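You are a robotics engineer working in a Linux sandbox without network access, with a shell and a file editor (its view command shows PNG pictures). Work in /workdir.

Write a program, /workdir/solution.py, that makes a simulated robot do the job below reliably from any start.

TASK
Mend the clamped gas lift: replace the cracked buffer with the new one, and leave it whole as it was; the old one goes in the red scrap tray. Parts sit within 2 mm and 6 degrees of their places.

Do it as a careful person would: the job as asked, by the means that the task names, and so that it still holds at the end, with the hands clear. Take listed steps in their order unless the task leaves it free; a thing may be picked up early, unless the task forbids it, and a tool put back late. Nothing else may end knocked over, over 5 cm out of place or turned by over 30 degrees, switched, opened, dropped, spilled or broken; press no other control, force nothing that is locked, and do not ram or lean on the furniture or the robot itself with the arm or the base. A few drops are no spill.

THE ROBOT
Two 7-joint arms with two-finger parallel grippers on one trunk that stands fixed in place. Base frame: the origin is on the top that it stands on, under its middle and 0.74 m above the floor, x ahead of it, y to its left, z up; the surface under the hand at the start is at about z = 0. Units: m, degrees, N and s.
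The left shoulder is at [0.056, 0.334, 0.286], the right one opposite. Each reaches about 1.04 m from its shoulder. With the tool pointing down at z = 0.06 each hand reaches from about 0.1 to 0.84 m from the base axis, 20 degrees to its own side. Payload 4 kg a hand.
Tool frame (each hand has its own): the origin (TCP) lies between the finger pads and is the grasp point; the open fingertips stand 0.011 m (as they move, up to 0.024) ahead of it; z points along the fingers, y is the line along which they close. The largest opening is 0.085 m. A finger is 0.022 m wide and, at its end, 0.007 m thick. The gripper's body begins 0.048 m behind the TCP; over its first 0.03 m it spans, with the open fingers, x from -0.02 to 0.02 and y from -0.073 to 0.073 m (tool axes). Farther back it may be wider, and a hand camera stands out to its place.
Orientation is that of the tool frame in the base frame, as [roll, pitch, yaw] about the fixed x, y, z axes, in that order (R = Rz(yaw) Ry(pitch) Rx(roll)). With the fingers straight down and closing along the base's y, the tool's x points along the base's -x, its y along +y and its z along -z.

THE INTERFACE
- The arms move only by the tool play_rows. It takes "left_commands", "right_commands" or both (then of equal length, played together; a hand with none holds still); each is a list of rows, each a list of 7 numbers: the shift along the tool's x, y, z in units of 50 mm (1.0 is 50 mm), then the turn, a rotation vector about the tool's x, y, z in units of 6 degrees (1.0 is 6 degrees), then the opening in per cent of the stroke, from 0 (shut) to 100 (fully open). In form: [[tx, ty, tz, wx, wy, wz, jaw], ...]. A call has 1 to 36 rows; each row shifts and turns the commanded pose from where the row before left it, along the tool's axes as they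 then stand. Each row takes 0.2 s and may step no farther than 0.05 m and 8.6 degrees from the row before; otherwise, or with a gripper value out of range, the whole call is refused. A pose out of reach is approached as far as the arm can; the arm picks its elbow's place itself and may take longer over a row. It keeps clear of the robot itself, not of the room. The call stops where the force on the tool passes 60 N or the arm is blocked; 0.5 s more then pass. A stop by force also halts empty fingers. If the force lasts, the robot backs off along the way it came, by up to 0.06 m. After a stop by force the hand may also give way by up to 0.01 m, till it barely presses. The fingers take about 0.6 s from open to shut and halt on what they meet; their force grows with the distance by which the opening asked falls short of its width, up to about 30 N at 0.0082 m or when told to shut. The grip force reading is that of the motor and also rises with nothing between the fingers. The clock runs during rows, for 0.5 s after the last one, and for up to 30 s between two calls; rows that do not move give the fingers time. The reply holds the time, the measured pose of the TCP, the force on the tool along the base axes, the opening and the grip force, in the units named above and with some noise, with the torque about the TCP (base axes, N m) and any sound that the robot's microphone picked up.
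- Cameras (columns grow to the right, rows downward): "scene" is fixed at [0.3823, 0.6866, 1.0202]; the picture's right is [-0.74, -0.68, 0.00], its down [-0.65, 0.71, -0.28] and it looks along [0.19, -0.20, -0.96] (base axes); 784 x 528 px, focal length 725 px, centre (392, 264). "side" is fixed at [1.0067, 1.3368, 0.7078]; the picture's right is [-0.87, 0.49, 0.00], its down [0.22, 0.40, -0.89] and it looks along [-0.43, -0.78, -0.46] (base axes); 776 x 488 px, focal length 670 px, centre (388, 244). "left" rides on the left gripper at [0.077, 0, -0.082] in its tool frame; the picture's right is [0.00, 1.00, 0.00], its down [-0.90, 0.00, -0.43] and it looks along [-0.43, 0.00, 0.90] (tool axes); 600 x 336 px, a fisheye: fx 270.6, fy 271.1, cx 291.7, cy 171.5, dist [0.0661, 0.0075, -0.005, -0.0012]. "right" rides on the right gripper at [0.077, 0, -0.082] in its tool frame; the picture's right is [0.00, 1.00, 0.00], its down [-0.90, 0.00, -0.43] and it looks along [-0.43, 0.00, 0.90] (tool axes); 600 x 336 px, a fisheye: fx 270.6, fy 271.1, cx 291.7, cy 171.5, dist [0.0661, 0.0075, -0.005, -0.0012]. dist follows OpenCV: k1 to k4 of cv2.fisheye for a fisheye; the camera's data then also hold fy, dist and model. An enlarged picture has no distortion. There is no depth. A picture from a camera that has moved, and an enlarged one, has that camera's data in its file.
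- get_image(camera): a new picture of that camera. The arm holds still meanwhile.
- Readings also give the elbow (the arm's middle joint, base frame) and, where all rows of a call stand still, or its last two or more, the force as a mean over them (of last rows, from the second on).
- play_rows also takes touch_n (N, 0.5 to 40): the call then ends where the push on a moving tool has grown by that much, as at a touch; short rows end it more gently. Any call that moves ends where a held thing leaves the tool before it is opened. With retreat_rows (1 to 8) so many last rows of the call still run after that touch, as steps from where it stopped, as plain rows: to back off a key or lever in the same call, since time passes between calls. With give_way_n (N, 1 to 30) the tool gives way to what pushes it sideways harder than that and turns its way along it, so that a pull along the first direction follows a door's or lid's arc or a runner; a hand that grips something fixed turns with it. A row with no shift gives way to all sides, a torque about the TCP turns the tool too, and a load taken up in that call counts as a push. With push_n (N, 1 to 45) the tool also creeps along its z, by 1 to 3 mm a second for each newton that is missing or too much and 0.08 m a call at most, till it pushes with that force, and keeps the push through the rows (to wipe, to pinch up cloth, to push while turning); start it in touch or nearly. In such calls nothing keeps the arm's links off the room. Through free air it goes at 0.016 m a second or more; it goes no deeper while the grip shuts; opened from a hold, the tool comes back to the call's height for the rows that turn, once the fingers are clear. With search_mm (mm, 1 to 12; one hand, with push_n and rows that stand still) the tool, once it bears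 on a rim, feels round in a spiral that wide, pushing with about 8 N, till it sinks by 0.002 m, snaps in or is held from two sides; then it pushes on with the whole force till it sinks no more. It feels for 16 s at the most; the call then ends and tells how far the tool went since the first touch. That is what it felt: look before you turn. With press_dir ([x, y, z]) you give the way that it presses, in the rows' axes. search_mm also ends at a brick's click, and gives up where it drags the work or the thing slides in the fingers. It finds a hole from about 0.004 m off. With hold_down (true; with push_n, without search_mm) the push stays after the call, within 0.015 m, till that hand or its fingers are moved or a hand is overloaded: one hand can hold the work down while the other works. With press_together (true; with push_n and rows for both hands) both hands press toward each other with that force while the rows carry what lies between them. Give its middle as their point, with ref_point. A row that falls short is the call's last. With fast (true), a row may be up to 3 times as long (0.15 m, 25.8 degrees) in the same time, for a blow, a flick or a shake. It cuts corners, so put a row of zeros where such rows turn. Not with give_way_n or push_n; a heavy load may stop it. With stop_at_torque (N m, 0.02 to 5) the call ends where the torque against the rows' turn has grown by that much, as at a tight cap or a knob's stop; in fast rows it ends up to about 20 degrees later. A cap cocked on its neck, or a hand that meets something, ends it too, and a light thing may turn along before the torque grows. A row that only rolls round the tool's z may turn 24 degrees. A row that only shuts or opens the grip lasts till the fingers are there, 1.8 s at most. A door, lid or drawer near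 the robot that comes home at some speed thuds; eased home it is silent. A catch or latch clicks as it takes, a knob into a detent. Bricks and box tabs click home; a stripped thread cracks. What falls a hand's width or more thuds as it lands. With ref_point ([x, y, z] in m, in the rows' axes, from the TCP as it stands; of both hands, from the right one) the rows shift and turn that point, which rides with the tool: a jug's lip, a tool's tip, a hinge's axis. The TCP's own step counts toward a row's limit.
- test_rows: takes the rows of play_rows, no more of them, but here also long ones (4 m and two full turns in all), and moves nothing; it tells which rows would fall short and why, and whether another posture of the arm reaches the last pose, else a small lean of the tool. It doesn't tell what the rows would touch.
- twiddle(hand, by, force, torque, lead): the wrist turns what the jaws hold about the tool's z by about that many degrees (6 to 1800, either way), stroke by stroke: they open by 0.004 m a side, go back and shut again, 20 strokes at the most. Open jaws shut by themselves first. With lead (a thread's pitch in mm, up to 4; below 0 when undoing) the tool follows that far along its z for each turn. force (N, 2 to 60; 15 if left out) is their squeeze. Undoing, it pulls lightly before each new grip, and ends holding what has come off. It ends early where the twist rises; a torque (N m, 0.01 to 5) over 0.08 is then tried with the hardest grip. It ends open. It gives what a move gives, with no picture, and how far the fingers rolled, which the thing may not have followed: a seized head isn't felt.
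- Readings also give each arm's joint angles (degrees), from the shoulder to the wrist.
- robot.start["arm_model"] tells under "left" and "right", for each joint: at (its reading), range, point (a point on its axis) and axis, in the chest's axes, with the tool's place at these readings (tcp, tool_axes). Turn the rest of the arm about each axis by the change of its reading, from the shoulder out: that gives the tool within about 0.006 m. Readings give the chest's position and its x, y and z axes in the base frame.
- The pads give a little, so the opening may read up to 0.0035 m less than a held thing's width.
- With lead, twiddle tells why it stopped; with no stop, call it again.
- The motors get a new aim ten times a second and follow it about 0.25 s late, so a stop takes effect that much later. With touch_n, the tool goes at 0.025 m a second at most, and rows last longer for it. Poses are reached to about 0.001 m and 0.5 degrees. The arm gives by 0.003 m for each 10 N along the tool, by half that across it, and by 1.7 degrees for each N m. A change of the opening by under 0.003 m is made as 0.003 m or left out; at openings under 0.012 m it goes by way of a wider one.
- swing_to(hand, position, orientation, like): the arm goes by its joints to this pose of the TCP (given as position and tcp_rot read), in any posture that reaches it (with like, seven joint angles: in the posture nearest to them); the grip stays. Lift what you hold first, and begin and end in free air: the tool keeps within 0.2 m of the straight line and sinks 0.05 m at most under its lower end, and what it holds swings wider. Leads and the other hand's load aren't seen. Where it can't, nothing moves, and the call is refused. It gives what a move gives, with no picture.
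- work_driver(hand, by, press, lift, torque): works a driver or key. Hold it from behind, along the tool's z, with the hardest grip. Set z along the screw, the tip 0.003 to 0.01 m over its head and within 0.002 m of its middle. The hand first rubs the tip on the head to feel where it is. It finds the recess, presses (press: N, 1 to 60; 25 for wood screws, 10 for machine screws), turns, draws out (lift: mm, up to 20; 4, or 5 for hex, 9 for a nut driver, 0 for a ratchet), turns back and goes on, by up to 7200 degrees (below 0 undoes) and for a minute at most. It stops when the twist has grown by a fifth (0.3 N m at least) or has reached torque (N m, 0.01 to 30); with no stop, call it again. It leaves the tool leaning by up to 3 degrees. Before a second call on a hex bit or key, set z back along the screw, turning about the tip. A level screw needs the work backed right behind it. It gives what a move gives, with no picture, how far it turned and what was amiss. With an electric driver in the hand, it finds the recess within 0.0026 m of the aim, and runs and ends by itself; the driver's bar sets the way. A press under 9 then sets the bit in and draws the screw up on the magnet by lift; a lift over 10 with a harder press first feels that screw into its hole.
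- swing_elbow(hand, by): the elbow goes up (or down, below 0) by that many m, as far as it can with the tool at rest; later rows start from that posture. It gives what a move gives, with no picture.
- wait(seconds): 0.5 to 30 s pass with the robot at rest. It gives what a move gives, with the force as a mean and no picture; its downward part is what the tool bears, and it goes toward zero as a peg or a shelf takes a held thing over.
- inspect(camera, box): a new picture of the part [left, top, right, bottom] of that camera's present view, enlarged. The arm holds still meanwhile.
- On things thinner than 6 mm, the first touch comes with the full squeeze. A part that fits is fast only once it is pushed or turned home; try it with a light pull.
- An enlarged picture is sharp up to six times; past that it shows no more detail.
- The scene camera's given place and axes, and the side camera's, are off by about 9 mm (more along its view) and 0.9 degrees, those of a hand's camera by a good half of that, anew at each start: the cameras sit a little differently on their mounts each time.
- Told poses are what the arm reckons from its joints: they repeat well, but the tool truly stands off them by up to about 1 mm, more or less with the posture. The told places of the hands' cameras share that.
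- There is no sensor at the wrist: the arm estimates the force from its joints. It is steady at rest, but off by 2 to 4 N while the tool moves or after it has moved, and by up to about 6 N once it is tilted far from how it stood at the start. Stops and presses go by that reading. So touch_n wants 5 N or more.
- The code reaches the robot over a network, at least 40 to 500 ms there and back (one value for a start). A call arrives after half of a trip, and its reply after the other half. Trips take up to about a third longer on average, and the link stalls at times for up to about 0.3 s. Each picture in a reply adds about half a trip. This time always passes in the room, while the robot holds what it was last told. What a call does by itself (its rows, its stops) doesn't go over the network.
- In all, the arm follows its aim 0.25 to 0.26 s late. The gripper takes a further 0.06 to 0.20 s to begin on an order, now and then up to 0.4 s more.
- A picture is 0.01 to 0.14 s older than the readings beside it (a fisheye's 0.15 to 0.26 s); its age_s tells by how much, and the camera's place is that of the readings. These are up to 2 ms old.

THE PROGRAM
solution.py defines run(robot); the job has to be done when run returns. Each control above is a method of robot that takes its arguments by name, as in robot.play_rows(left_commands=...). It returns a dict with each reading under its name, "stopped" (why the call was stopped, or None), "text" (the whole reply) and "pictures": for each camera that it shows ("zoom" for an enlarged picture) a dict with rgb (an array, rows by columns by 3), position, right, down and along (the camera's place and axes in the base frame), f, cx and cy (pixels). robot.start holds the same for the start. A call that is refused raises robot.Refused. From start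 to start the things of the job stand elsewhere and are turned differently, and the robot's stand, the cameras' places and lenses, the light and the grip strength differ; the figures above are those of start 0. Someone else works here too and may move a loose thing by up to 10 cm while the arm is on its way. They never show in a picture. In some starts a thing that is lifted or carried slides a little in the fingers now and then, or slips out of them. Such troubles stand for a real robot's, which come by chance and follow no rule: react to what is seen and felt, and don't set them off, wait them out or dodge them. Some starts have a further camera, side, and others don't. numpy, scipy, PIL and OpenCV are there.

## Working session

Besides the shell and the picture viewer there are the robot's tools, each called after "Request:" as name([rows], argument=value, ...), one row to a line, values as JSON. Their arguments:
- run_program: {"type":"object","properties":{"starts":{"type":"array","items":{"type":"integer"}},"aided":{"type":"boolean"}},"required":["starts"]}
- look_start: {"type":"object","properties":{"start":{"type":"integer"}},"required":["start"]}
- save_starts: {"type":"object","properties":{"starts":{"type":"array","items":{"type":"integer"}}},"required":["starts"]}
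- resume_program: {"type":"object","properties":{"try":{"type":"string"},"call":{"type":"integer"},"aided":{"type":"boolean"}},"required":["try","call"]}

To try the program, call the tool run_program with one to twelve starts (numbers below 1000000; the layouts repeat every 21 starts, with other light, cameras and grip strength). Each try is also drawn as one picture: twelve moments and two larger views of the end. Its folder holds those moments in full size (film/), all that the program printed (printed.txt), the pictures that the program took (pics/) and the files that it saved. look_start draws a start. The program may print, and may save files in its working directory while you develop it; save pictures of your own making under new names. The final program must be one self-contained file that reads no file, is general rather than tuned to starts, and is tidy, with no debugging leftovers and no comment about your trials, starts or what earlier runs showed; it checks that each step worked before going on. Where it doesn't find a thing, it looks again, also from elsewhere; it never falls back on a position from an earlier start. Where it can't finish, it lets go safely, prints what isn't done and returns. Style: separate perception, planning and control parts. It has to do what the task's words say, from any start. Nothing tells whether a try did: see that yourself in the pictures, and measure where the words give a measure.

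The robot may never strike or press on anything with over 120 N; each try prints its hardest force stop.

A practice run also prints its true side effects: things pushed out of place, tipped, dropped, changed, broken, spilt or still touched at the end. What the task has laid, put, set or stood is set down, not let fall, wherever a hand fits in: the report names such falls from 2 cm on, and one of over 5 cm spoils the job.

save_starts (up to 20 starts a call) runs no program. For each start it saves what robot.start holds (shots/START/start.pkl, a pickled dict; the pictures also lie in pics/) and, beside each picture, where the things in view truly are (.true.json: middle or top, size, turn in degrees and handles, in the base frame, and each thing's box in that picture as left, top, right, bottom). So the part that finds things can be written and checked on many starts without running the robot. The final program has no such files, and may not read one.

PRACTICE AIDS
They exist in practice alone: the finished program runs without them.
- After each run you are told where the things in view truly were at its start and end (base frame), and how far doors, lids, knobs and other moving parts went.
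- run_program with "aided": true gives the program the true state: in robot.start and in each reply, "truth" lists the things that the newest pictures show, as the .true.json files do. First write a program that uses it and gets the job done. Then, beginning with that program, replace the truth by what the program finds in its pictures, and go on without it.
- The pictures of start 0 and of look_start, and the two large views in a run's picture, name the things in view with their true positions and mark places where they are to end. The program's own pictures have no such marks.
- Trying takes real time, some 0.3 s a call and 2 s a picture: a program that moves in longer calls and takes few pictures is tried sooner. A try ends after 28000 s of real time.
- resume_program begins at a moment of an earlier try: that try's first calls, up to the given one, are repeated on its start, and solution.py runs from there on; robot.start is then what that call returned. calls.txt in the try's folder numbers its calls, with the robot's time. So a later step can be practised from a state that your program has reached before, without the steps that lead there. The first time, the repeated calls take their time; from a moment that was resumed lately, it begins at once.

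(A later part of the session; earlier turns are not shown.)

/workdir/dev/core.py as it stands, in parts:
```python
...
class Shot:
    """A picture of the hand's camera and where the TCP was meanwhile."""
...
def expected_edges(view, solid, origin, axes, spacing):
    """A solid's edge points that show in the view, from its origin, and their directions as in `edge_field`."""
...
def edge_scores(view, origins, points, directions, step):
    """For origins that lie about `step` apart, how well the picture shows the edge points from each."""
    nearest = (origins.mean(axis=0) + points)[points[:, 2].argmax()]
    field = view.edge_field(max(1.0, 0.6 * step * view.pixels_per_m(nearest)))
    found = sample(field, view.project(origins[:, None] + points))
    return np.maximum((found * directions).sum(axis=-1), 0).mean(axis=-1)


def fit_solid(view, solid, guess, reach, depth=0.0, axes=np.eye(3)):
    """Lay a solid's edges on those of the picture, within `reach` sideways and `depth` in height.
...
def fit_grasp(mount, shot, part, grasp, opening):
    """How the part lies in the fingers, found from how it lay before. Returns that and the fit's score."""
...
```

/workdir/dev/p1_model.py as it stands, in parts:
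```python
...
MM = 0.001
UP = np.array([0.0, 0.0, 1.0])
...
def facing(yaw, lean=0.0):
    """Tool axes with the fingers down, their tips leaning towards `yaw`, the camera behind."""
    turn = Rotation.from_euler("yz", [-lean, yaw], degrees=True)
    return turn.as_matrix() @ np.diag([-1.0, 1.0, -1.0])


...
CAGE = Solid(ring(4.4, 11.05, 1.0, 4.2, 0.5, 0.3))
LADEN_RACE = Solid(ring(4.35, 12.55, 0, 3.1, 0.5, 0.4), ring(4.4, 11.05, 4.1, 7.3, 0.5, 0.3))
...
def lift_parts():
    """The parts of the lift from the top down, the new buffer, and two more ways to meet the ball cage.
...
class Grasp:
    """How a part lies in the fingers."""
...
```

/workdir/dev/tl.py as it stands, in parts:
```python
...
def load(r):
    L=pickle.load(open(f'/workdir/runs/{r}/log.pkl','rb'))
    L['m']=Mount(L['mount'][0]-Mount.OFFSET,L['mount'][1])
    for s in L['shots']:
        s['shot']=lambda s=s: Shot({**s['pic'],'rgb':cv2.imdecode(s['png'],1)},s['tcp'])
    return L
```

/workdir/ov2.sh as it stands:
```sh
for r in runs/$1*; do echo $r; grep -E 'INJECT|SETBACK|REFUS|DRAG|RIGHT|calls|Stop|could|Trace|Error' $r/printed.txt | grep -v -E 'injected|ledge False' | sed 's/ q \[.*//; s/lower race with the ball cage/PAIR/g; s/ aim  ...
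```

```bash
cd /workdir; sh ov2.sh 073 170 30; echo; grep -n -E 'PAIR|lower race|cage' runs/073_start168/printed.txt | cut -c1-200 | head -70
```

```text
runs/073_start159
calls 319 pics 72 cpu 19 real 681
runs/073_start160
calls 336 pics 73 cpu 20 real 818
runs/073_start161
calls 319 pics 72 cpu 18 real 696
runs/073_start162
calls 317 pics 72 cpu 19 real 714
runs/073_start163
calls 329 pics 73 cpu 18 real 742
runs/073_start164
calls 317 pics 72 cpu 18 real 756
runs/073_start165
calls 314 pics 72 cpu 19 real 671
runs/073_start166
calls 314 pics 72 cpu 18 real 726
runs/073_start168
[220] put_on : the PAIR isn't on its seat p [659.6 495.4 207.1] w 0.0852
Stopped: the ball cage wasn't found. 
calls 380 pics 187 cpu 52 real 742
runs/073_start169
calls 320 pics 72 cpu 19 real 732
runs/073_start170
calls 327 pics 73 cpu 18 real 740
runs/073_start171
calls 326 pics 73 cpu 18 real 726

19:[85]   seat ball cage ok [-0.3  0.3] 0.47;
24:[102] grip lower race with the ball cage w 24.8 ask 20.8 g 19.8 z 152.8 settle [ 0.5  0.2 -0.1]/2
50:[187]   seen lower race with the ball cage [423.9 296.4 115.4] -> [423.8 296.8 115.4] [0.3, 0.71, 0.69] [0.41, -1.15, -0.44] | yaw -65 lean 0 room 12
51:[190]   seen lower race with the ball cage [423.8 296.8 115.4] -> [423.8 296.8 115.4] [0.27, 0.72, 0.71] [0.41, -1.18, -0.34] | yaw -28 lean 0 room 12
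52:[193] grip lower race with the ball cage w 24.4 ask 20.8 g 19.5 z 134.3 settle 
61:[220]   seat lower race with the  False [0.7 0.3] 0.23;
62:[220] SETBACK in put_on : the lower race with the ball cage isn't on its seat p [659.6 495.4 207.1] aim [659.8 495.1 207. ] w 0.0852 q [ -10   48   15   52  -11   82 -152]
63:[220] RECOVER lower race with the ball cage
64:[222]   seat lower race with the  False [0.6 0.4] 0.23;
65:[225]   seen lower race with the ball cage [708.1 508.    0.5] -> None [0.14, 0.12, 0.15] [0.27, -0.08, -0.41] | yaw -28 lean 0 room 12
66:[226]   seen lower race with the ball cage [812.1 594.    0.5] -> None [0.11, 0.09, 0.12] [0.32, -0.48, -0.05] | 620,388:0.37 812,594:0.33 712,694:0.32 748,730:0.31
67:[227]   seen lower race with the ball cage [712.1 694.    0.5] -> None [0.14, 0.12, 0.14] [0.31, -0.47, -0.07] | yaw -28 lean 0 room 12
68:[228]   seen lower race with the ball cage [748.1 730.    0.5] -> None [0.14, 0.12, 0.19] [0.31, -0.48, -0.02] | yaw -28 lean 0 room 12
69:[229]   seen lower race with the ball cage [790.1 548.  115.4] -> None [0.14, 0.11, 0.16] [0.36, -0.52, -0.44] |  / 704,632:0.33 790,548:0.32 690,618:0.30 822,712:0.26
70:[230]   seen lower race with the ball cage [704.1 632.  115.4] -> None [0.18, 0.12, 0.18] [0.33, -0.49, -0.2] | yaw -28 lean 0 room 12
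71:[231]   seen lower race with the ball cage [690.1 618.  115.4] -> None [0.14, 0.12, 0.15] [0.32, -0.48, -0.04] | yaw -28 lean 0 room 12
72:[234]   seen lower race with the ball cage [708.1 508.    0.5] -> None [0.12, 0.15, 0.14] [0.13, -0.14, -0.37] | yaw -28 lean 0 room 12
73:[235]   seen lower race with the ball cage [712.1 694.    0.5] -> None [0.16, 0.13, 0.16] [0.32, -0.48, -0.02] | 620,388:0.37 712,694:0.32 748,730:0.32
74:[236]   seen lower race with the ball cage [748.1 730.    0.5] -> None [0.15, 0.13, 0.21] [0.31, -0.47, -0.04] | yaw -28 lean 0 room 12
75:[237]   seen lower race with the ball cage [620.1 388.    0.5] -> None [0.33, 0.16, 0.43] [0.15, -0.23, -0.05] | yaw -28 lean 0 room 12
76:[238]   seen lower race with the ball cage [800.1 548.  115.4] -> None [0.17, 0.13, 0.17] [0.37, -0.52, -0.47] |  / 800,548:0.35 704,646:0.33 686,628:0.31 814,618:0.25
77:[239]   seen lower race with the ball cage [704.1 646.  115.4] -> None [0.14, 0.13, 0.22] [0.33, -0.49, -0.11] | yaw -28 lean 0 room 12
78:[240]   seen lower race with the ball cage [686.1 628.  115.4] -> None [0.15, 0.12, 0.15] [0.31, -0.48, -0.11] | yaw -28 lean 0 room 12
79:[243]   seen lower race with the ball cage [782.1 622.    0.5] -> None [0.12, 0.1, 0.12] [0.35, -0.51, -0.16] | 622,388:0.38 782,622:0.32 712,694:0.32 748,730:0.31
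80:[244]   seen lower race with the ball cage [712.1 694.    0.5] -> None [0.15, 0.13, 0.15] [0.32, -0.48, -0.1] | yaw -28 lean 0 room 12
81:[245]   seen lower race with the ball cage [748.1 730.    0.5] -> None [0.16, 0.15, 0.23] [0.31, -0.48, -0.1] | yaw -28 lean 0 room 12
82:[246]   seen lower race with the ball cage [688.1 642.  115.4] -> None [0.14, 0.14, 0.19] [0.33, -0.49, -0.06] |  / 688,642:0.33 670,626:0.31 770,608:0.25
83:[247]   seen lower race with the ball cage [670.1 626.  115.4] -> None [0.15, 0.13, 0.15] [0.32, -0.49, -0.19] | yaw -28 lean 0 room 12
84:[248]   seen lower race with the ball cage [770.1 608.  115.4] -> None [0.18, 0.12, 0.22] [0.14, -0.13, -1.17] | yaw -28 lean 0 room 12
85:[251]   seen lower race with the ball cage [708.1 508.    0.5] -> None [0.14, 0.13, 0.16] [0.27, -0.09, -0.49] | yaw -28 lean 0 room 12
86:[252]   seen lower race with the ball cage [712.1 696.    0.5] -> None [0.15, 0.13, 0.15] [0.32, -0.48, -0.04] | 620,388:0.36 748,730:0.32 712,696:0.32
87:[253]   seen lower race with the ball cage [748.1 730.    0.5] -> None [0.14, 0.13, 0.2] [0.31, -0.47, -0.07] | yaw -28 lean 0 room 12
88:[254]   seen lower race with the ball cage [620.1 388.    0.5] -> None [0.33, 0.14, 0.42] [0.15, -0.23, -0.03] | yaw -28 lean 0 room 12
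89:[255]   seen lower race with the ball cage [798.1 548.  115.4] -> None [0.17, 0.12, 0.17] [0.37, -0.52, -0.53] |  / 798,548:0.34 704,642:0.33 688,626:0.32 836,724:0.25
90:[256]   seen lower race with the ball cage [704.1 642.  115.4] -> None [0.14, 0.13, 0.21] [0.33, -0.48, -0.12] | yaw -28 lean 0 room 12
91:[257]   seen lower race with the ball cage [688.1 626.  115.4] -> None [0.15, 0.13, 0.15] [0.32, -0.48, -0.01] | yaw -28 lean 0 room 12
92:[260]   seen lower race with the ball cage [744.1 662.    0.5] -> None [0.13, 0.13, 0.14] [0.36, -0.52, -0.19] | 624,390:0.38 744,662:0.31 746,730:0.31 712,694:0.30
93:[261]   seen lower race with the ball cage [712.1 694.    0.5] -> None [0.16, 0.15, 0.16] [0.33, -0.49, -0.08] | yaw -28 lean 0 room 12
94:[262]   seen lower race with the ball cage [746.1 730.    0.5] -> None [0.19, 0.15, 0.24] [0.32, -0.48, -0.09] | yaw -28 lean 0 room 12
95:[263]   seen lower race with the ball cage [696.1 508.  115.4] -> None [0.22, 0.24, 0.22] [0.31, -1.37, 0.07] |  / 674,650:0.32 654,630:0.31 696,508:0.29 588,418:0.26
96:[264]   seen lower race with the ball cage [654.1 630.  115.4] -> None [0.16, 0.15, 0.16] [0.32, -0.49, -0.05] | yaw -28 lean 0 room 12
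97:[265]   seen lower race with the ball cage [674.1 650.  115.4] -> None [0.19, 0.14, 0.23] [0.31, -0.48, -0.13] | yaw -28 lean 0 room 12
98:[268]   seen lower race with the ball cage [616.1 622.  115.4] -> None [0.18, 0.18, 0.2] [0.31, -0.48, -0.13] |  / 616,622:0.49 548,408:0.29 614,582:0.28
99:[269]   seen lower race with the ball cage [614.1 582.  115.4] -> None [0.21, 0.14, 0.22] [0.12, -0.13, -1.04] | yaw -28 lean 0 room 12
100:[270]   seen lower race with the ball cage [548.1 408.  115.4] -> None [0.39, 0.24, 0.42] [0.16, -0.23, 0.02] | yaw -28 lean 0 room 12
101:[273]   seen lower race with the ball cage [708.1 508.    0.5] -> None [0.14, 0.14, 0.14] [0.05, -0.11, -0.43] | yaw -28 lean 0 room 12
102:[274]   seen lower race with the ball cage [834.1 574.    0.5] -> None [0.09, 0.08, 0.1] [0.31, -0.46, -0.06] | 834,574:0.30 748,732:0.28 712,696:0.28 620,392:0.25
103:[275]   seen lower race with the ball cage [712.1 696.    0.5] -> None [0.12, 0.11, 0.12] [0.29, -0.41, -0.01] | yaw -28 lean 0 room 12
104:[276]   seen lower race with the ball cage [748.1 732.    0.5] -> None [0.1, 0.12, 0.13] [0.31, -0.42, -0.12] | yaw -28 lean 0 room 12
105:[277]   seen lower race with the ball cage [728.1 484.  115.4] -> None [0.12, 0.12, 0.2] [0.04, -0.23, -0.52] |  / 758,638:0.30 742,622:0.28 728,484:0.25
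106:[278]   seen lower race with the ball cage [758.1 638.  115.4] -> None [0.12, 0.11, 0.18] [0.32, -0.45, -0.11] | yaw -28 lean 0 room 12
107:[279]   seen lower race with the ball cage [742.1 622.  115.4] -> None [0.12, 0.11, 0.12] [0.3, -0.41, 0.03] | yaw -28 lean 0 room 12
108:[282]   seen lower race with the ball cage [718.1 550.    0.5] -> None [0.17, 0.12, 0.17] [0.03, -0.26, -0.53] | 622,390:0.36 748,730:0.31 712,694:0.30 744,662:0.30
109:[283]   seen lower race with the ball cage [744.1 662.    0.5] -> None [0.12, 0.11, 0.12] [0.35, -0.51, -0.19] | yaw -28 lean 0 room 12
110:[284]   seen lower race with the ball cage [712.1 694.    0.5] -> None [0.16, 0.13, 0.17] [0.3, -0.44, -0.11] | yaw -28 lean 0 room 12
111:[285]   seen lower race with the ball cage [694.1 626.  115.4] -> None [0.16, 0.14, 0.16] [0.32, -0.47, -0.05] |  / 714,644:0.33 694,626:0.31 710,608:0.26
112:[286]   seen lower race with the ball cage [714.1 644.  115.4] -> None [0.26, 0.17, 0.26] [0.33, -0.48, -0.18] | yaw -28 lean 0 room 12
113:[287]   seen lower race with the ball cage [710.1 608.  115.4] -> None [0.11, 0.11, 0.12] [0.31, -0.47, -0.06] | yaw -28 lean 0 room 12
114:[292]   seen lower race with the ball cage [708.1 508.    0.5] -> None [0.14, 0.11, 0.14] [0.04, -0.07, -0.42] |  / 
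115:[293]   seen lower race with the ball cage [786.1 620.    0.5] -> None [0.09, 0.08, 0.09] [0.32, -0.48, 0.01] | 786,620:0.33 910,568:0.29 874,534:0.29
116:[294]   seen lower race with the ball cage [874.1 534.    0.5] -> None [0.15, 0.13, 0.17] [0.3, -0.48, -0.06] | yaw -28 lean 0 room 12
117:[295]   seen lower race with the ball cage [910.1 568.    0.5] -> None [0.11, 0.13, 0.11] [0.34, -0.49, -0.21] | yaw -28 lean 0 room 12
118:[296]   seen lower race with the ball cage [812.1 556.  115.4] -> None [0.13, 0.13, 0.17] [0.31, -0.48, -0.2] |  / 828,572:0.35 812,556:0.35 770,596:0.27 582,432:0.26
119:[297]   seen lower race with the ball cage [828.1 572.  115.4] -> None [0.18, 0.13, 0.19] [0.36, -0.52, -0.38] | yaw -28 lean 0 room 12
120:[298]   seen lower race with the ball cage [770.1 596.  115.4] -> None [0.1, 0.08, 0.1] [0.32, -0.49, -0.08] | yaw -28 lean 0 room 12
121:[301]   seen lower race with the ball cage [810.1 596.    0.5] -> None [0.12, 0.11, 0.12] [0.32, -0.49, -0.07] | 622,390:0.37 810,596:0.31 910,570:0.28 874,534:0.27
122:[302]   seen lower race with the ball cage [874.1 534.    0.5] -> None [0.2, 0.17, 0.21] [0.31, -0.47, -0.13] | yaw -28 lean 0 room 12
123:[303]   seen lower race with the ball cage [910.1 570.    0.5] -> None [0.13, 0.18, 0.17] [0.35, -0.51, -0.16] | yaw -28 lean 0 room 12
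124:[304]   seen lower race with the ball cage [784.1 540.  115.4] -> None [0.2, 0.16, 0.2] [0.31, -0.47, -0.19] |  / 784,540:0.33 806,560:0.32 400,344:0.29 610,436:0.26
125:[305]   seen lower race with the ball cage [806.1 560.  115.4] -> None [0.26, 0.18, 0.26] [0.37, -0.54, -0.48] | yaw -28 lean 0 room 12
```

```bash
cd /workdir; sed -n 50,64p runs/073_start168/printed.txt | cut -c1-250; grep -n -v 'seen lower' runs/073_start168/printed.txt | tail -n +55 | cut -c1-220 | head -70; cat dev/t7.py; ls runs/073_start168/pics | head -5
```

```text
[187]   seen lower race with the ball cage [423.9 296.4 115.4] -> [423.8 296.8 115.4] [0.3, 0.71, 0.69] [0.41, -1.15, -0.44] | yaw -65 lean 0 room 12
[190]   seen lower race with the ball cage [423.8 296.8 115.4] -> [423.8 296.8 115.4] [0.27, 0.72, 0.71] [0.41, -1.18, -0.34] | yaw -28 lean 0 room 12
[193] grip lower race with the ball cage w 24.4 ask 20.8 g 19.5 z 134.3 settle 
[197]   grasp [-0.2  0.  18.9] -> [-0.2  0.  22. ] lean 0.0->0.0 score 0.51 w 23.2
[201]   ledge False -0.9 F [0.5, -0.2, 3.0] settle [0.4 0.2 0.7]/2
[204]   grasp [-0.2  0.  22. ] -> [-0.2  0.  22. ] lean 0.0->0.0 score 0.50 w 23.2
[208]   ledge False -1.0 F [2.2, 1.5, 2.2] settle [-0.  -0.1 -0. ]/2
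[211]   grasp [-0.2  0.  22. ] -> [-0.2  0.  22. ] lean 0.0->0.0 score 0.50 w 23.2
[215]   ledge True -2.7 F [0.8, -0.2, -0.7] settle [-0.5 -0.2  0.5]/2
[216]    ! play_rows heard: thud p [709.2 508.1 152.6] F [-0.2, -1.6, 1.7] w 0.0232 q [ -11   59   16   38  -14   84 -152]
[216]   seated dz [ 1.2  0.1 -0.6] F [-0.2, -1.6, 1.7]
[220]   seat lower race with the  False [0.7 0.3] 0.23;
[220] SETBACK in put_on : the lower race with the ball cage isn't on its seat p [659.6 495.4 207.1] aim [659.8 495.1 207. ] w 0.0852 q [ -10   48   15   52  -11   82 -152]
[220] RECOVER lower race with the ball cage
[222]   seat lower race with the  False [0.6 0.4] 0.23;
57:[211]   grasp [-0.2  0.  22. ] -> [-0.2  0.  22. ] lean 0.0->0.0 score 0.50 w 23.2
58:[215]   ledge True -2.7 F [0.8, -0.2, -0.7] settle [-0.5 -0.2  0.5]/2
59:[216]    ! play_rows heard: thud p [709.2 508.1 152.6] F [-0.2, -1.6, 1.7] w 0.0232 q [ -11   59   16   38  -14   84 -152]
60:[216]   seated dz [ 1.2  0.1 -0.6] F [-0.2, -1.6, 1.7]
61:[220]   seat lower race with the  False [0.7 0.3] 0.23;
62:[220] SETBACK in put_on : the lower race with the ball cage isn't on its seat p [659.6 495.4 207.1] aim [659.8 495.1 207. ] w 0.0852 q [ -10   48   15   52  -11   82 -152]
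63:[220] RECOVER lower race with the ball cage
64:[222]   seat lower race with the  False [0.6 0.4] 0.23;
133:[316]   seat lower race with the  no [-0.   0.3] 0.23; lower race ok [0.  0.4] 0.49; ball cage without it no [-1.1  0.4] 0.20; new buffer no [-0.3  0.5] 0.27;
134:[319]   seen ball cage [710.1 696.    0.5] -> None [0.16, 0.13, 0.16] [0.31, -0.45, -0.16] | 620,388:0.35 710,696:0.32 748,734:0.31 812,594:0.25
135:[320]   seen ball cage [748.1 734.    0.5] -> None [0.2, 0.16, 0.26] [0.31, -0.47, -0.09] | yaw -28 lean 0 room 12
136:[321]   seen ball cage [812.1 594.    0.5] -> None [0.11, 0.12, 0.11] [0.35, -0.5, -0.27] | yaw -28 lean 0 room 12
137:[322]   seen ball cage [706.1 644.  115.4] -> None [0.14, 0.15, 0.26] [0.31, -0.48, -0.1] |  / 706,644:0.33 688,628:0.32 802,548:0.30 628,436:0.29
138:[323]   seen ball cage [688.1 628.  115.4] -> None [0.16, 0.13, 0.16] [0.31, -0.45, -0.17] | yaw -28 lean 0 room 12
139:[324]   seen ball cage [802.1 548.  115.4] -> None [0.17, 0.15, 0.21] [0.37, -0.52, -0.49] | yaw -28 lean 0 room 12
140:[327]   seen ball cage [712.1 696.    0.5] -> None [0.18, 0.15, 0.19] [0.31, -0.46, -0.08] | 624,390:0.36 712,696:0.30 748,734:0.29 746,660:0.28
141:[328]   seen ball cage [748.1 734.    0.5] -> None [0.26, 0.15, 0.31] [0.31, -0.48, -0.06] | yaw -28 lean 0 room 12
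142:[329]   seen ball cage [746.1 660.    0.5] -> None [0.14, 0.12, 0.15] [0.33, -0.51, -0.18] | yaw -28 lean 0 room 12
143:[330]   seen ball cage [588.1 416.  115.4] -> None [0.31, 0.26, 0.61] [0.15, -0.23, 0.07] |  / 588,416:0.32 676,654:0.31 652,632:0.31 738,546:0.28
144:[331]   seen ball cage [676.1 654.  115.4] -> None [0.25, 0.15, 0.31] [0.31, -0.48, -0.15] | yaw -28 lean 0 room 12
145:[332]   seen ball cage [652.1 632.  115.4] -> None [0.18, 0.14, 0.18] [0.31, -0.46, -0.14] | yaw -28 lean 0 room 12
146:[335]   seen ball cage [614.1 538.    0.5] -> None [0.29, 0.34, 0.31] [0.67, -0.5, -0.83] | 614,538:0.30
147:[336]   seen ball cage [616.1 622.  115.4] -> None [0.2, 0.19, 0.24] [0.3, -0.42, -0.1] |  / 616,622:0.47 550,406:0.33 616,582:0.29 546,512:0.25
148:[337]   seen ball cage [550.1 406.  115.4] -> None [0.36, 0.27, 0.6] [0.16, -0.23, 0.03] | yaw -28 lean 0 room 12
149:[338]   seen ball cage [616.1 582.  115.4] -> None [0.26, 0.17, 0.26] [0.12, -0.13, -1.13] | yaw -28 lean 0 room 12
150:[341]   seen ball cage [836.1 572.    0.5] -> None [0.08, 0.09, 0.1] [0.31, -0.46, -0.11] | 836,572:0.32 710,698:0.27 748,734:0.27
151:[342]   seen ball cage [710.1 698.    0.5] -> None [0.13, 0.12, 0.13] [0.29, -0.4, 0.04] | yaw -28 lean 0 room 12
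152:[343]   seen ball cage [748.1 734.    0.5] -> None [0.15, 0.14, 0.22] [0.3, -0.44, -0.06] | yaw -28 lean 0 room 12
153:[344]   seen ball cage [758.1 640.  115.4] -> None [0.15, 0.16, 0.34] [0.31, -0.42, -0.05] |  / 758,640:0.29 740,622:0.26
154:[345]   seen ball cage [740.1 622.  115.4] -> None [0.13, 0.13, 0.13] [0.29, -0.41, 0.02] | yaw -28 lean 0 room 12
155:[348]   seen ball cage [710.1 696.    0.5] -> None [0.18, 0.14, 0.18] [0.31, -0.44, -0.15] | 620,390:0.36 710,696:0.30 748,734:0.29 742,664:0.29
156:[349]   seen ball cage [748.1 734.    0.5] -> None [0.23, 0.15, 0.28] [0.3, -0.47, -0.08] | yaw -28 lean 0 room 12
157:[350]   seen ball cage [742.1 664.    0.5] -> None [0.1, 0.1, 0.1] [0.35, -0.51, -0.11] | yaw -28 lean 0 room 12
158:[351]   seen ball cage [716.1 648.  115.4] -> None [0.23, 0.17, 0.27] [0.31, -0.48, -0.13] |  / 716,648:0.32 694,628:0.31 628,412:0.28 712,608:0.28
159:[352]   seen ball cage [694.1 628.  115.4] -> None [0.18, 0.14, 0.19] [0.3, -0.44, -0.14] | yaw -28 lean 0 room 12
160:[353]   seen ball cage [628.1 412.  115.4] -> None [0.28, 0.21, 0.51] [0.15, -0.2, -0.11] | yaw -28 lean 0 room 12
161:[358]   seen ball cage [786.1 620.    0.5] -> None [0.11, 0.1, 0.09] [0.32, -0.45, -0.34] | 786,620:0.33 912,568:0.28 876,532:0.27
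162:[359]   seen ball cage [912.1 568.    0.5] -> None [0.14, 0.14, 0.14] [0.35, -0.49, -0.3] | yaw -28 lean 0 room 12
163:[360]   seen ball cage [876.1 532.    0.5] -> None [0.2, 0.14, 0.22] [0.31, -0.48, -0.14] | yaw -28 lean 0 room 12
164:[361]   seen ball cage [832.1 572.  115.4] -> None [0.14, 0.16, 0.26] [0.36, -0.5, -0.31] |  / 832,572:0.35 814,554:0.34 654,458:0.29 774,594:0.29
165:[362]   seen ball cage [814.1 554.  115.4] -> None [0.19, 0.15, 0.22] [0.3, -0.47, -0.23] | yaw -28 lean 0 room 12
166:[363]   seen ball cage [654.1 458.  115.4] -> None [0.3, 0.2, 0.5] [0.15, -0.21, 0.01] | yaw -28 lean 0 room 12
167:[366]   seen ball cage [812.1 594.    0.5] -> None [0.11, 0.11, 0.13] [0.31, -0.48, -0.12] | 622,388:0.38 812,594:0.31 874,532:0.26 914,570:0.26
168:[367]   seen ball cage [874.1 532.    0.5] -> None [0.21, 0.17, 0.21] [0.3, -0.46, -0.16] | yaw -28 lean 0 room 12
169:[368]   seen ball cage [914.1 570.    0.5] -> None [0.16, 0.17, 0.16] [0.35, -0.51, -0.21] | yaw -28 lean 0 room 12
170:[369]   seen ball cage [610.1 434.  115.4] -> None [0.31, 0.28, 0.6] [0.15, -0.23, -0.03] |  / 610,434:0.32 810,560:0.31 786,540:0.30 400,342:0.29
171:[370]   seen ball cage [810.1 560.  115.4] -> None [0.17, 0.21, 0.27] [0.36, -0.52, -0.36] | yaw -28 lean 0 room 12
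172:[371]   seen ball cage [786.1 540.  115.4] -> None [0.2, 0.17, 0.22] [0.3, -0.46, -0.18] | yaw -28 lean 0 room 12
173:[374]   seen ball cage [834.1 572.    0.5] -> None [0.2, 0.22, 0.23] [0.31, -0.48, -0.13] | 626,390:0.35 834,572:0.28 614,538:0.26
174:[375]   seen ball cage [626.1 390.    0.5] -> None [0.35, 0.27, 0.61] [0.15, -0.23, -0.04] | yaw -28 lean 0 room 12
175:[376]   seen ball cage [614.1 538.    0.5] -> None [0.27, 0.3, 0.29] [0.66, -0.64, -0.76] | yaw -28 lean 0 room 12
176:[377]   seen ball cage [572.1 426.  115.4] -> None [0.35, 0.28, 0.61] [0.16, -0.23, 0.01] |  / 572,426:0.33 566,528:0.31 770,550:0.29
177:[378]   seen ball cage [566.1 528.  115.4] -> None [0.26, 0.29, 0.28] [0.66, -0.65, -0.78] | yaw -28 lean 0 room 12
178:[379]   seen ball cage [770.1 550.  115.4] -> None [0.24, 0.28, 0.32] [0.37, -0.53, -0.49] | yaw -28 lean 0 room 12
179:Stopped: the ball cage wasn't found. Not done: fit the lower race and the cage; fit the upper race; fit the sleeve; fit the copper washer; fit the cap; press the cap home; check the scrap tray.
180:calls 380 pics 187 cpu 52 real 742
181:                                                                                                                                                                                                                        
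from tl import *
ims=[]
for a in sys.argv[1:]:
    r,ns=a.split(':'); ns=[int(n) for n in ns.split(',')]
    L=load(r)
    for s in L['shots']:
        if s['n'] in ns:
            im=s['shot']().picture['rgb']; im=cv2.resize(im,(400,400),interpolation=cv2.INTER_AREA)[...,::-1].copy(); cv2.putText(im,'%s %d w%.1f'%(r,s['n'],s['w']*1000),(3,14),0,0.5,(255,255,255)); ims.append(im)
            print(r,s['n'],s['why'][-2:],'tcp',(s['tcp']*1e3).round(1),[(t['name'][:8],(np.array(t['centre'])*1e3).round(1).tolist(),t.get('yaw'),t.get('tilt')) for t in s['truth'] or [] if ('race' in t['name'] or 'cage' in t['name']) and t['centre'][2]>0.1])
while len(ims)%4: ims.append(ims[0]*0)
cv2.imwrite('/workdir/tmp/a.png',np.vstack([np.hstack(ims[i:i+4]) for i in range(0,len(ims),4)]))
000_left.json
000_left.png
000_right.json
000_right.png
000_scene.json
```

View /workdir/runs/073_start168/film.png

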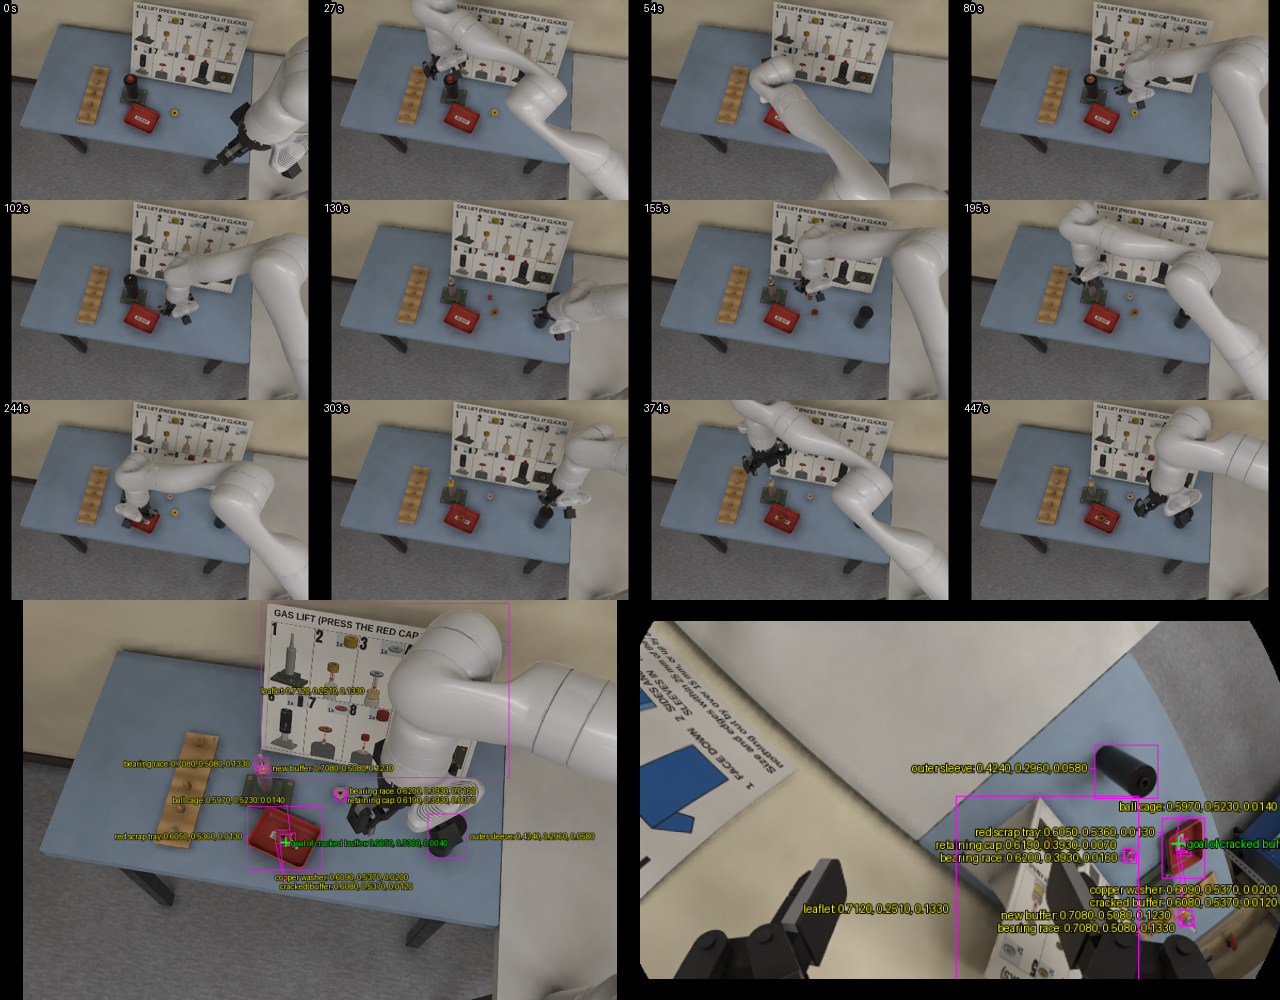

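```bash
cd /workdir/dev; python3 t7.py 073_start168:190,197,204,211,220,335,376,378 | cut -c1-330; cat tl.py; cat ../runs/073_start168/calls.txt | sed -n 190,220p | cut -c1-150
```

```text
073_start168 190 ['recognise', 'close_look'] tcp [423.4 297.1 174.6] [('bearing ', [424.0, 297.0, 117.0], -152.0, 0), ('ball cag', [424.0, 297.0, 121.0], -152.0, 0)]
073_start168 197 ['check_grasp', 'close_look'] tcp [708.4 508.2 206.7] [('bearing ', [707.0, 508.0, 187.0], -118.0, 3), ('ball cag', [708.0, 509.0, 191.0], -116.0, 3)]
073_start168 204 ['check_grasp', 'close_look'] tcp [707.7 507.6 206.6] [('bearing ', [706.0, 508.0, 187.0], -119.0, 3), ('ball cag', [707.0, 508.0, 191.0], -117.0, 3)]
073_start168 211 ['check_grasp', 'close_look'] tcp [707.3 507.8 206.7] [('bearing ', [706.0, 508.0, 187.0], -119.0, 3), ('ball cag', [707.0, 509.0, 190.0], -117.0, 3)]
073_start168 220 ['fits_on_seats', 'close_look'] tcp [659.6 495.4 207.1] [('bearing ', [708.0, 508.0, 133.0], -119.0, 0)]
073_start168 335 ['recognise', 'close_look'] tcp [447.3 437.8 319.6] [('bearing ', [708.0, 508.0, 133.0], -119.0, 0)]
073_start168 376 ['recognise', 'close_look'] tcp [447.5 438.1 319.7] [('bearing ', [708.0, 508.0, 133.0], -119.0, 0)]
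073_start168 378 ['recognise', 'close_look'] tcp [447.5 438.1 319.7] [('bearing ', [708.0, 508.0, 133.0], -119.0, 0)]
import pickle,sys,glob; sys.path.insert(0,'/workdir/dev')
from core import *
np.set_printoptions(suppress=True,linewidth=200,precision=3)
def load(r):
    L=pickle.load(open(f'/workdir/runs/{r}/log.pkl','rb'))
    L['m']=Mount(L['mount'][0]-Mount.OFFSET,L['mount'][1])
    for s in L['shots']:
        s['shot']=lambda s=s: Shot({**s['pic'],'rgb':cv2.imdecode(s['png'],1)},s['tcp'])
    return L
190 294.0 s inspect
191 295.1 s play_rows
192 297.5 s play_rows
193 299.7 s play_rows
194 301.1 s play_rows
195 302.6 s play_rows
196 305.5 s play_rows
197 305.6 s inspect
198 306.9 s play_rows
199 308.1 s play_rows
200 309.5 s play_rows
201 310.9 s play_rows
202 312.5 s play_rows
203 313.8 s play_rows
204 313.9 s inspect
205 315.1 s play_rows
206 316.3 s play_rows
207 317.7 s play_rows
208 319.1 s play_rows
209 320.7 s play_rows
210 321.9 s play_rows
211 322.0 s inspect
212 323.2 s play_rows
213 324.4 s play_rows
214 325.8 s play_rows
215 327.2 s play_rows
216 329.4 s play_rows
217 331.0 s play_rows
218 332.4 s play_rows
219 333.9 s play_rows
220 334.0 s inspect
```

View /workdir/tmp/a.png

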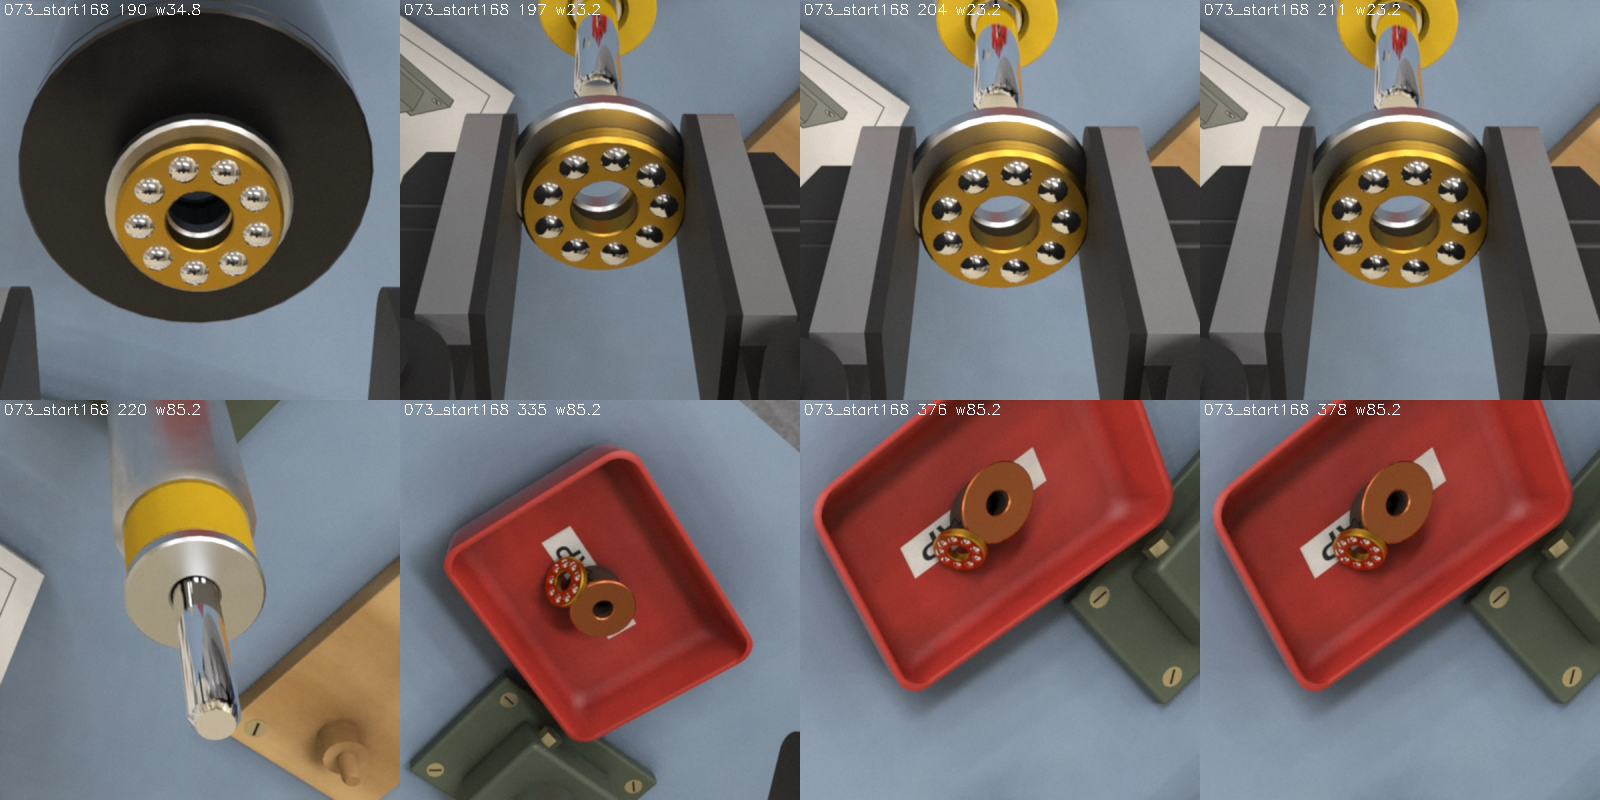

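```bash
cd /workdir/dev; cat t24.py; cat hooks.py | head -120; ls ../runs | awk -F_ '{print $1}' | uniq -c | tail -30 | tr '\n' ' '
```

```text
from tl import *
import time,os,collections
from multiprocessing import Pool
P={p.name:p for p in lift_parts()}
KEY={'cap':'retaining cap','sleeve':'outer sleeve','upper race':'bearing race','lower race with the ball cage':'bearing race'}
def one(r):
  L=load(r); out=[]
  for s in L['shots']:
    if 'check_grasp' not in s['why']: continue
    part=P[s['held']]; g=Grasp(*s['grasp']); shot=s['shot']()
    first=part.name=='cap' and s['n']<60
    if first: g.slant=18
    g0,s0=fit_grasp(L['m'],shot,part,g,s['w'])
    tool=L['m'].tool_axes(shot)
    T=[np.array(t['centre']) for t in s['truth'] if t['name']==KEY.get(part.name,part.name)]
    if not T: continue
    c=min(T,key=lambda c:np.linalg.norm(c-s['tcp']))
    if np.linalg.norm(c-s['tcp'])>0.08: continue
    hh=(RACE if 'with' in part.name else part.solid).height/2
    e=[]
    for gg in (g,g0):
        mid=gg.origin+facing(0,gg.lean+gg.slant).T@UP*hh
        e.append((mid-tool.T@(c-s['tcp']))*1e3)
    out.append((part.name[-12:]+('*' if first else ''),'set' if 'set_down' in s['why'] or 'hover' in s['why'] else 'put',e[0],e[1],s0))
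  return out
R=[os.path.basename(d) for d in sorted(glob.glob('/workdir/runs/%s_*'%sys.argv[1]))]
with Pool(4) as p: A=sum(p.map(one,R),[])
D=collections.defaultdict(list)
for a in A: D[a[0],a[1]].append(a[2:])
for k,v in sorted(D.items()):
    b=np.array([x[0] for x in v]); f=np.array([x[1] for x in v])
    print('%-14s %s n=%2d before mean %s sd %s | fit mean %s sd %s max %.1f minscore %.2f'%(*k,len(v),b.mean(0).round(1)[::2],b.std(0).round(1)[::2],f.mean(0).round(1)[::2],f.std(0).round(1)[::2],np.linalg.norm((f-np.median(f,0))[:,::2],axis=1).max(),min(x[2] for x in v)))


# ---- development logging (not part of the final program)
import pickle as _pk, time as _time, traceback as _tb
np.set_printoptions(suppress=True, linewidth=200, precision=1)
_S={'n':0,'job':None,'shots':[],'truth':None}
def _mm(v): return np.round(np.asarray(v)*1000,1)
def _log(*a): print(f"[{_S['n']}]",*a)
class _Robot:
    def __init__(s,r):
        s._r=r; s.start=r.start; s.Refused=r.Refused
        if 'left' not in (s.start.get('pictures') or {}): s.start={**s.start,'pictures':r.get_image(camera='left')['pictures']}
    def __getattr__(s,name):
        f=getattr(s._r,name)
        def g(**k):
            try: r=f(**k)
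            except s._r.Refused as e: _log('REFUSED',name,e); raise
            _S['n']+=1
            if r.get('truth') and r.get('pictures'): _S['truth']=r['truth']
            ex=[x[:110] for x in r['text'].split('\n') if x.startswith(('heard','stopped','row','it ','the '))] if name in('play_rows','swing_to') else []
            if ex or name=='swing_to': _log('   !',name,*ex,'p',_mm(r['left_position']),'F',r['left_force'],'w',r['left_gripper_width'],'q',np.round(r['left_joint angles']).astype(int))
            return r
        return g
def _wrap(owner,name,after=None,before=None):
    isdict=isinstance(owner,dict); f=owner[name] if isdict else getattr(owner,name)
    def g(*a,**k):
        if before: before(*a,**k)
        try: r=f(*a,**k)
        except Setback as e:
            if not getattr(e,'_l',0): e._l=1; j=_S['job']; _log('SETBACK in',name,':',e,'p',_mm(j.arm.position),'aim',_mm(j.arm.aim),'w',j.arm.width,'q',np.round(j.arm.reply['left_joint angles']).astype(int))
            raise
        if after: after(r,*a,**k)
        return r
    if isdict: owner[name]=g
    else: setattr(owner,name,g)
def _keep(r,arm,*a):
    _S['last']=r; j=_S['job']; ok,b=cv2.imencode('.png',np.ascontiguousarray(r.picture['rgb']))
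    _S['shots'].append(dict(n=_S['n'],why=[f.name for f in _tb.extract_stack() if f.name not in('g','_keep','run','<lambda>')][-4:],pic={**r.picture,'rgb':None},png=b,tcp=r.tcp,w=arm.width,held=j.held and j.held.name,grasp=j.grasp and (j.grasp.origin,j.grasp.lean),truth=_S['truth']))
_wrap(Arm,'wide_shot',_keep); _wrap(Arm,'close_shot',_keep); _wrap(Arm,'go'); _wrap(Arm,'move')
_wrap(Arm,'settle',lambda r,arm,*a:_S.__setitem__('settle',f"{_mm(r)}/{_S['n']-_S['n0']}"),lambda *a:_S.__setitem__('n0',_S['n']))
_wrap(Arm,'feel_height',lambda r,arm,e:_log('  felt',_mm(r),'exp',_mm(e),'F',arm.push))
_G=globals()
_wrap(_G,'calibrate',lambda r,*a:_log('calib',_mm(r[0].offset),np.degrees(r[0].twist).round(2),_mm(r[1]),'misfit',_mm(r[2])))
_wrap(_G,'fit_solid',lambda r,*a,**k:_S.setdefault('fits',[]).append(r))
_wrap(_G,'fit_grasp',lambda r,m,s,p,g,w:_log('  grasp',_mm(g.origin),'->',_mm(r[0].origin),'lean %.1f->%.1f score %.2f w %.1f'%(g.lean,r[0].lean,r[1],w*1000)))
_wrap(_G,'plan_hand',lambda r,*a:_S.__setitem__('hand',r))
def _tone(j,p):
    s=_S['last']; v=j.mount.view(s); o=max(_S['fits'],key=lambda f:f[1])[0]
    return (np.median(v.tones_at(p.solid.top_face(o)),axis=0)-j.bench.tone).astype(float).round(2).tolist()
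def _h(): g,y,r=_S['hand']; return 'yaw %.0f lean %.0f room %.0f'%(y,g.lean,r*1000) if g else 'unreachable'
_wrap(Job,'map_bench',lambda r,j:_log('tray',j.tray and (_mm(j.tray.middle),int(j.tray.turn)),'buffer',None if j.new_buffer.place is None else _mm(j.new_buffer.place),'tone',j.bench.tone.astype(float).round(2).tolist()))
_wrap(Bench,'find_tray',lambda r,*a:_S.__setitem__('ts',r[1]))
_wrap(Job,'find_tray',lambda r,j:_log('  tray',_mm(j.tray.middle),j.tray.turn,'%.2f'%_S['ts']))
_wrap(Bench,'find_part',lambda r,*a:_S.__setitem__('fp',(_S.get('fp','')+' / ' if len(a)>4 and a[4] else '')+' '.join('%d,%d:%.2f'%(p[0]*1000,p[1]*1000,s) for p,s in sorted(r,key=lambda x:-x[1])[:4])))
_wrap(Job,'recognise',lambda r,j,p,pl:_log('  seen',p.name,_mm(pl),'->',None if r is None else _mm(r),[round(f[1],2) for f in _S['fits']],_tone(j,p),'|',_S.pop('fp',None) or _h()),lambda *a:_S.__setitem__('fits',[]))
_wrap(Job,'fits_on_seats',lambda r,j,*ps:_log('  seat',*['%s %s %s %.2f;'%(p.name[:20],'ok' if s>SEATED_FIT else 'no' if len(ps)>1 else 'False',_mm(f[0]-j.seat_of(p))[:2],f[1]) for p,s,f in zip(ps,r,_S['fits'][-len(ps):])]))
_wrap(Job,'is_in_tray',lambda r,j,p:_log('  intray',r,_mm(_S['fits'][-1][0]),'%.2f'%_S['fits'][-1][1]))
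_wrap(Job,'close_on',lambda r,j,p,g:_log('grip',p.name,'w',_mm(j.arm.width),'ask',_mm(j.arm.opening),'g',j.arm.reply['left_grasp_force'],'z',_mm(j.arm.position[2]),'settle',_S.pop('settle','')))
_wrap(Job,'set_down',lambda r,j,pl,**k:_log('  set',_mm(pl),_h(),'q',np.round(j.arm.reply['left_joint angles']).astype(int)))
_wrap(Arm,'get_past',lambda r,a,z,s:_log('  ledge',r,_mm(a.position[2]-z),'F',a.reply['left_force'],'settle',_S.pop('settle','')) if not r or 'settle' in _S else None)
_wrap(Job,'let_go',None,lambda j:_log('  seated dz',_mm(j.arm.position+j.arm.axes@j.grasp.origin-j.seat_of(j.held)),'F',j.arm.reply['left_force']) if j.held.on_rod else None)
_wrap(_G,'plan_drag',lambda r,o,p:_log('  DRAG',_mm(p),r and (_mm(r[0]),_mm(r[1]-r[0]),round(r[2]),r[3])))
_wrap(Job,'drag_clear',lambda r,j,p:_log('  dragged',r,_mm(j.arm.position),'F',j.arm.reply['left_force']))
for _n in('park','scrap','fetch','put_on','pull_cap','take_off','check_grasp','recover','reach_round','plan_fetch','hover','confirm'): _wrap(Job,_n)
_wrap(Job,'recover',None,lambda j,p:_log('RECOVER',p.name))
_init=Job.__init__
def _i(s,r): _S['job']=s; _init(s,r)
Job.__init__=_i
_run=run
def run(robot):
    t=_time.time()
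    try: _run(_Robot(robot))
    finally:
        j=_S['job']
        _pk.dump(dict(shots=_S['shots'],mount=(j.mount.offset,j.mount.twist),lift=j.lift,bare=j.bench and j.bench.bare,tone=j.bench and j.bench.tone),open('log.pkl','wb'))
        print('calls',_S['n'],'pics',len(_S['shots']),'cpu %.0f'%_time.process_time(),'real %.0f'%(_time.time()-t))
        print(' '*2500)
      1 044       1 045       1 046       1 047       6 048      12 049       1 050       1 051       1 052       1 053       1 054       6 055       1 056       1 057       1 058       6 059      12 060      12 061      12 062      10 063      12 064      12 065       1 066       1 067       1 068       8 069       1 070       8 071       1 072      12 073 
```

```bash
cd /workdir/dev; cat > t30.py <<'EOF'
from tl import *
import os
from multiprocessing import Pool
P={p.name:p for p in lift_parts()}
def one(r):
  try: L=load(r)
  except Exception as e: return []
  out=[]
  for s in L['shots']:
    if 'check_grasp' not in s['why'] or 'with the' not in (s['held'] or ''): continue
    part=P[s['held']]; g=Grasp(*s['grasp']); shot=s['shot']()
    g0,s0=fit_grasp(L['m'],shot,part,g,s['w'])
    tool=facing(0,g0.lean)
    view=L['m'].view(Shot(shot.picture,np.zeros(3)),tool)
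    o=tool@g0.origin
    c,sc=fit_solid(view,CAGE,o+3.1*MM*UP,1.5*MM)
    # race: only edges that the cage leaves free
    pts,dirs=expected_edges(view,LADEN_RACE,o,np.eye(3),MM)
    k=pts[:,2]<3.5*MM
    tr=o+np.mgrid[-20:21,-20:21,0:1].reshape(3,-1).T*0.1*MM
    sr=edge_scores(view,tr,pts[k],dirs[k],0.1*MM); rr=tr[sr.argmax()]
    out.append((r,s['n'],'put' if 'put_on' in s['why'] else 'set',(g0.origin*1e3).round(1),round(g0.lean,1),round(s['w']*1e3,1),((c-o)*1e3)[:2].round(1),round(sc,2),((rr-o)*1e3)[:2].round(1),round(float(sr.max()),2),((c-rr)*1e3)[:2].round(1)))
  return out
R=[os.path.basename(d) for k in sys.argv[1:] for d in sorted(glob.glob('/workdir/runs/%s_*'%k))]
with Pool(4) as p: A=sum(p.map(one,R),[])
pickle.dump(A,open('/tmp/t30.pkl','wb'))
for kind in('set','put'):
    d=np.array([a[-1] for a in A if a[2]==kind]); print(kind,len(d),d.mean(0),d.std(0),np.percentile(np.linalg.norm(d,axis=1),[50,75,90,95]))
for a in A:
    if np.linalg.norm(a[-1])>0.65 or a[5]<23.8: print(*a)
EOF
python3 t30.py 049 055 059 060 061 062 063 065 073
```

```text
set 40 [-0.137 -0.048] [0.091 0.145] [0.2   0.287 0.321 0.364]
put 74 [-0.114 -0.145] [0.364 0.293] [0.316 0.5   0.707 0.901]
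049_start17 210 put [-0.  -0.  22.7] 0.0 24.1 [ 0.  -0.3] 0.72 [ 0.8 -0.4] 0.57 [-0.8  0.1]
049_start19 175 put [-0.3  0.  22.1] -0.5 23.2 [0.  0.2] 0.75 [0.7 0.4] 0.57 [-0.7 -0.2]
049_start5 174 put [-0.5 -0.  22.4] 0.0 24.8 [ 0.  -0.4] 0.74 [0.2 0.3] 0.6 [-0.2 -0.7]
055_start15 208 put [-1.3 -0.  24.4] 0.0 24.8 [ 0.  -0.6] 0.73 [0.1 0.1] 0.63 [-0.1 -0.7]
055_start4 187 put [ 0.5 -0.  24.2] 0.0 24.7 [ 0.  -0.7] 0.73 [ 2.  -0.1] 0.29 [-2.  -0.6]
060_start111 186 put [-0.5 -0.  19.8] 0.0 22.7 [-0.  -0.3] 0.72 [0.4 0. ] 0.56 [-0.4 -0.3]
061_start118 186 put [ 0.5 -0.  19.2] 0.0 23.2 [ 0.  -0.5] 0.74 [ 0.1 -0.2] 0.57 [-0.1 -0.3]
061_start122 196 put [ 0.2 -0.  21.5] -0.3 24.8 [ 0.  -0.6] 0.71 [0.3 0. ] 0.6 [-0.3 -0.6]
062_start129 190 put [ 0.9 -0.  19.4] 0.0 24.8 [ 0. -0.] 0.74 [ 0.7 -0.1] 0.68 [-0.7  0.1]
063_start2 241 put [ 0.3  0.  24.3] 0.0 23.0 [0.  0.3] 0.74 [0.  0.2] 0.55 [0.  0.1]
063_start8 221 put [-0.9 -0.  24.7] 0.0 23.2 [ 0.  -0.1] 0.7 [ 0.  -0.1] 0.56 [0. 0.]
065_start151 107 set [-1.9  0.  21.6] 0.0 23.2 [0.  0.3] 0.61 [0. 0.] 0.54 [0.  0.3]
065_start151 194 put [-0.  -0.  19.2] 0.0 22.9 [ 0. -0.] 0.73 [ 0.  -0.3] 0.56 [0.  0.3]
065_start155 108 set [ 0.3  0.  20.7] -0.3 23.3 [-0.   0.3] 0.73 [0.1 0.6] 0.58 [-0.1 -0.3]
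065_start155 195 put [ 0.1  0.  19.1] -0.3 22.9 [-0.   0.4] 0.73 [0.1 0.7] 0.54 [-0.1 -0.3]
073_start168 197 put [-0.2  0.  22. ] 0.0 23.2 [-0.   0.6] 0.61 [-1.   0.2] 0.49 [1.  0.4]
073_start168 204 put [-0.2  0.  22. ] 0.0 23.2 [-0.   0.6] 0.6 [-1.1  0.2] 0.47 [1.1 0.4]
073_start168 211 put [-0.2  0.  22. ] 0.0 23.2 [0.  0.5] 0.59 [-1.1  0.3] 0.48 [1.1 0.2]
```

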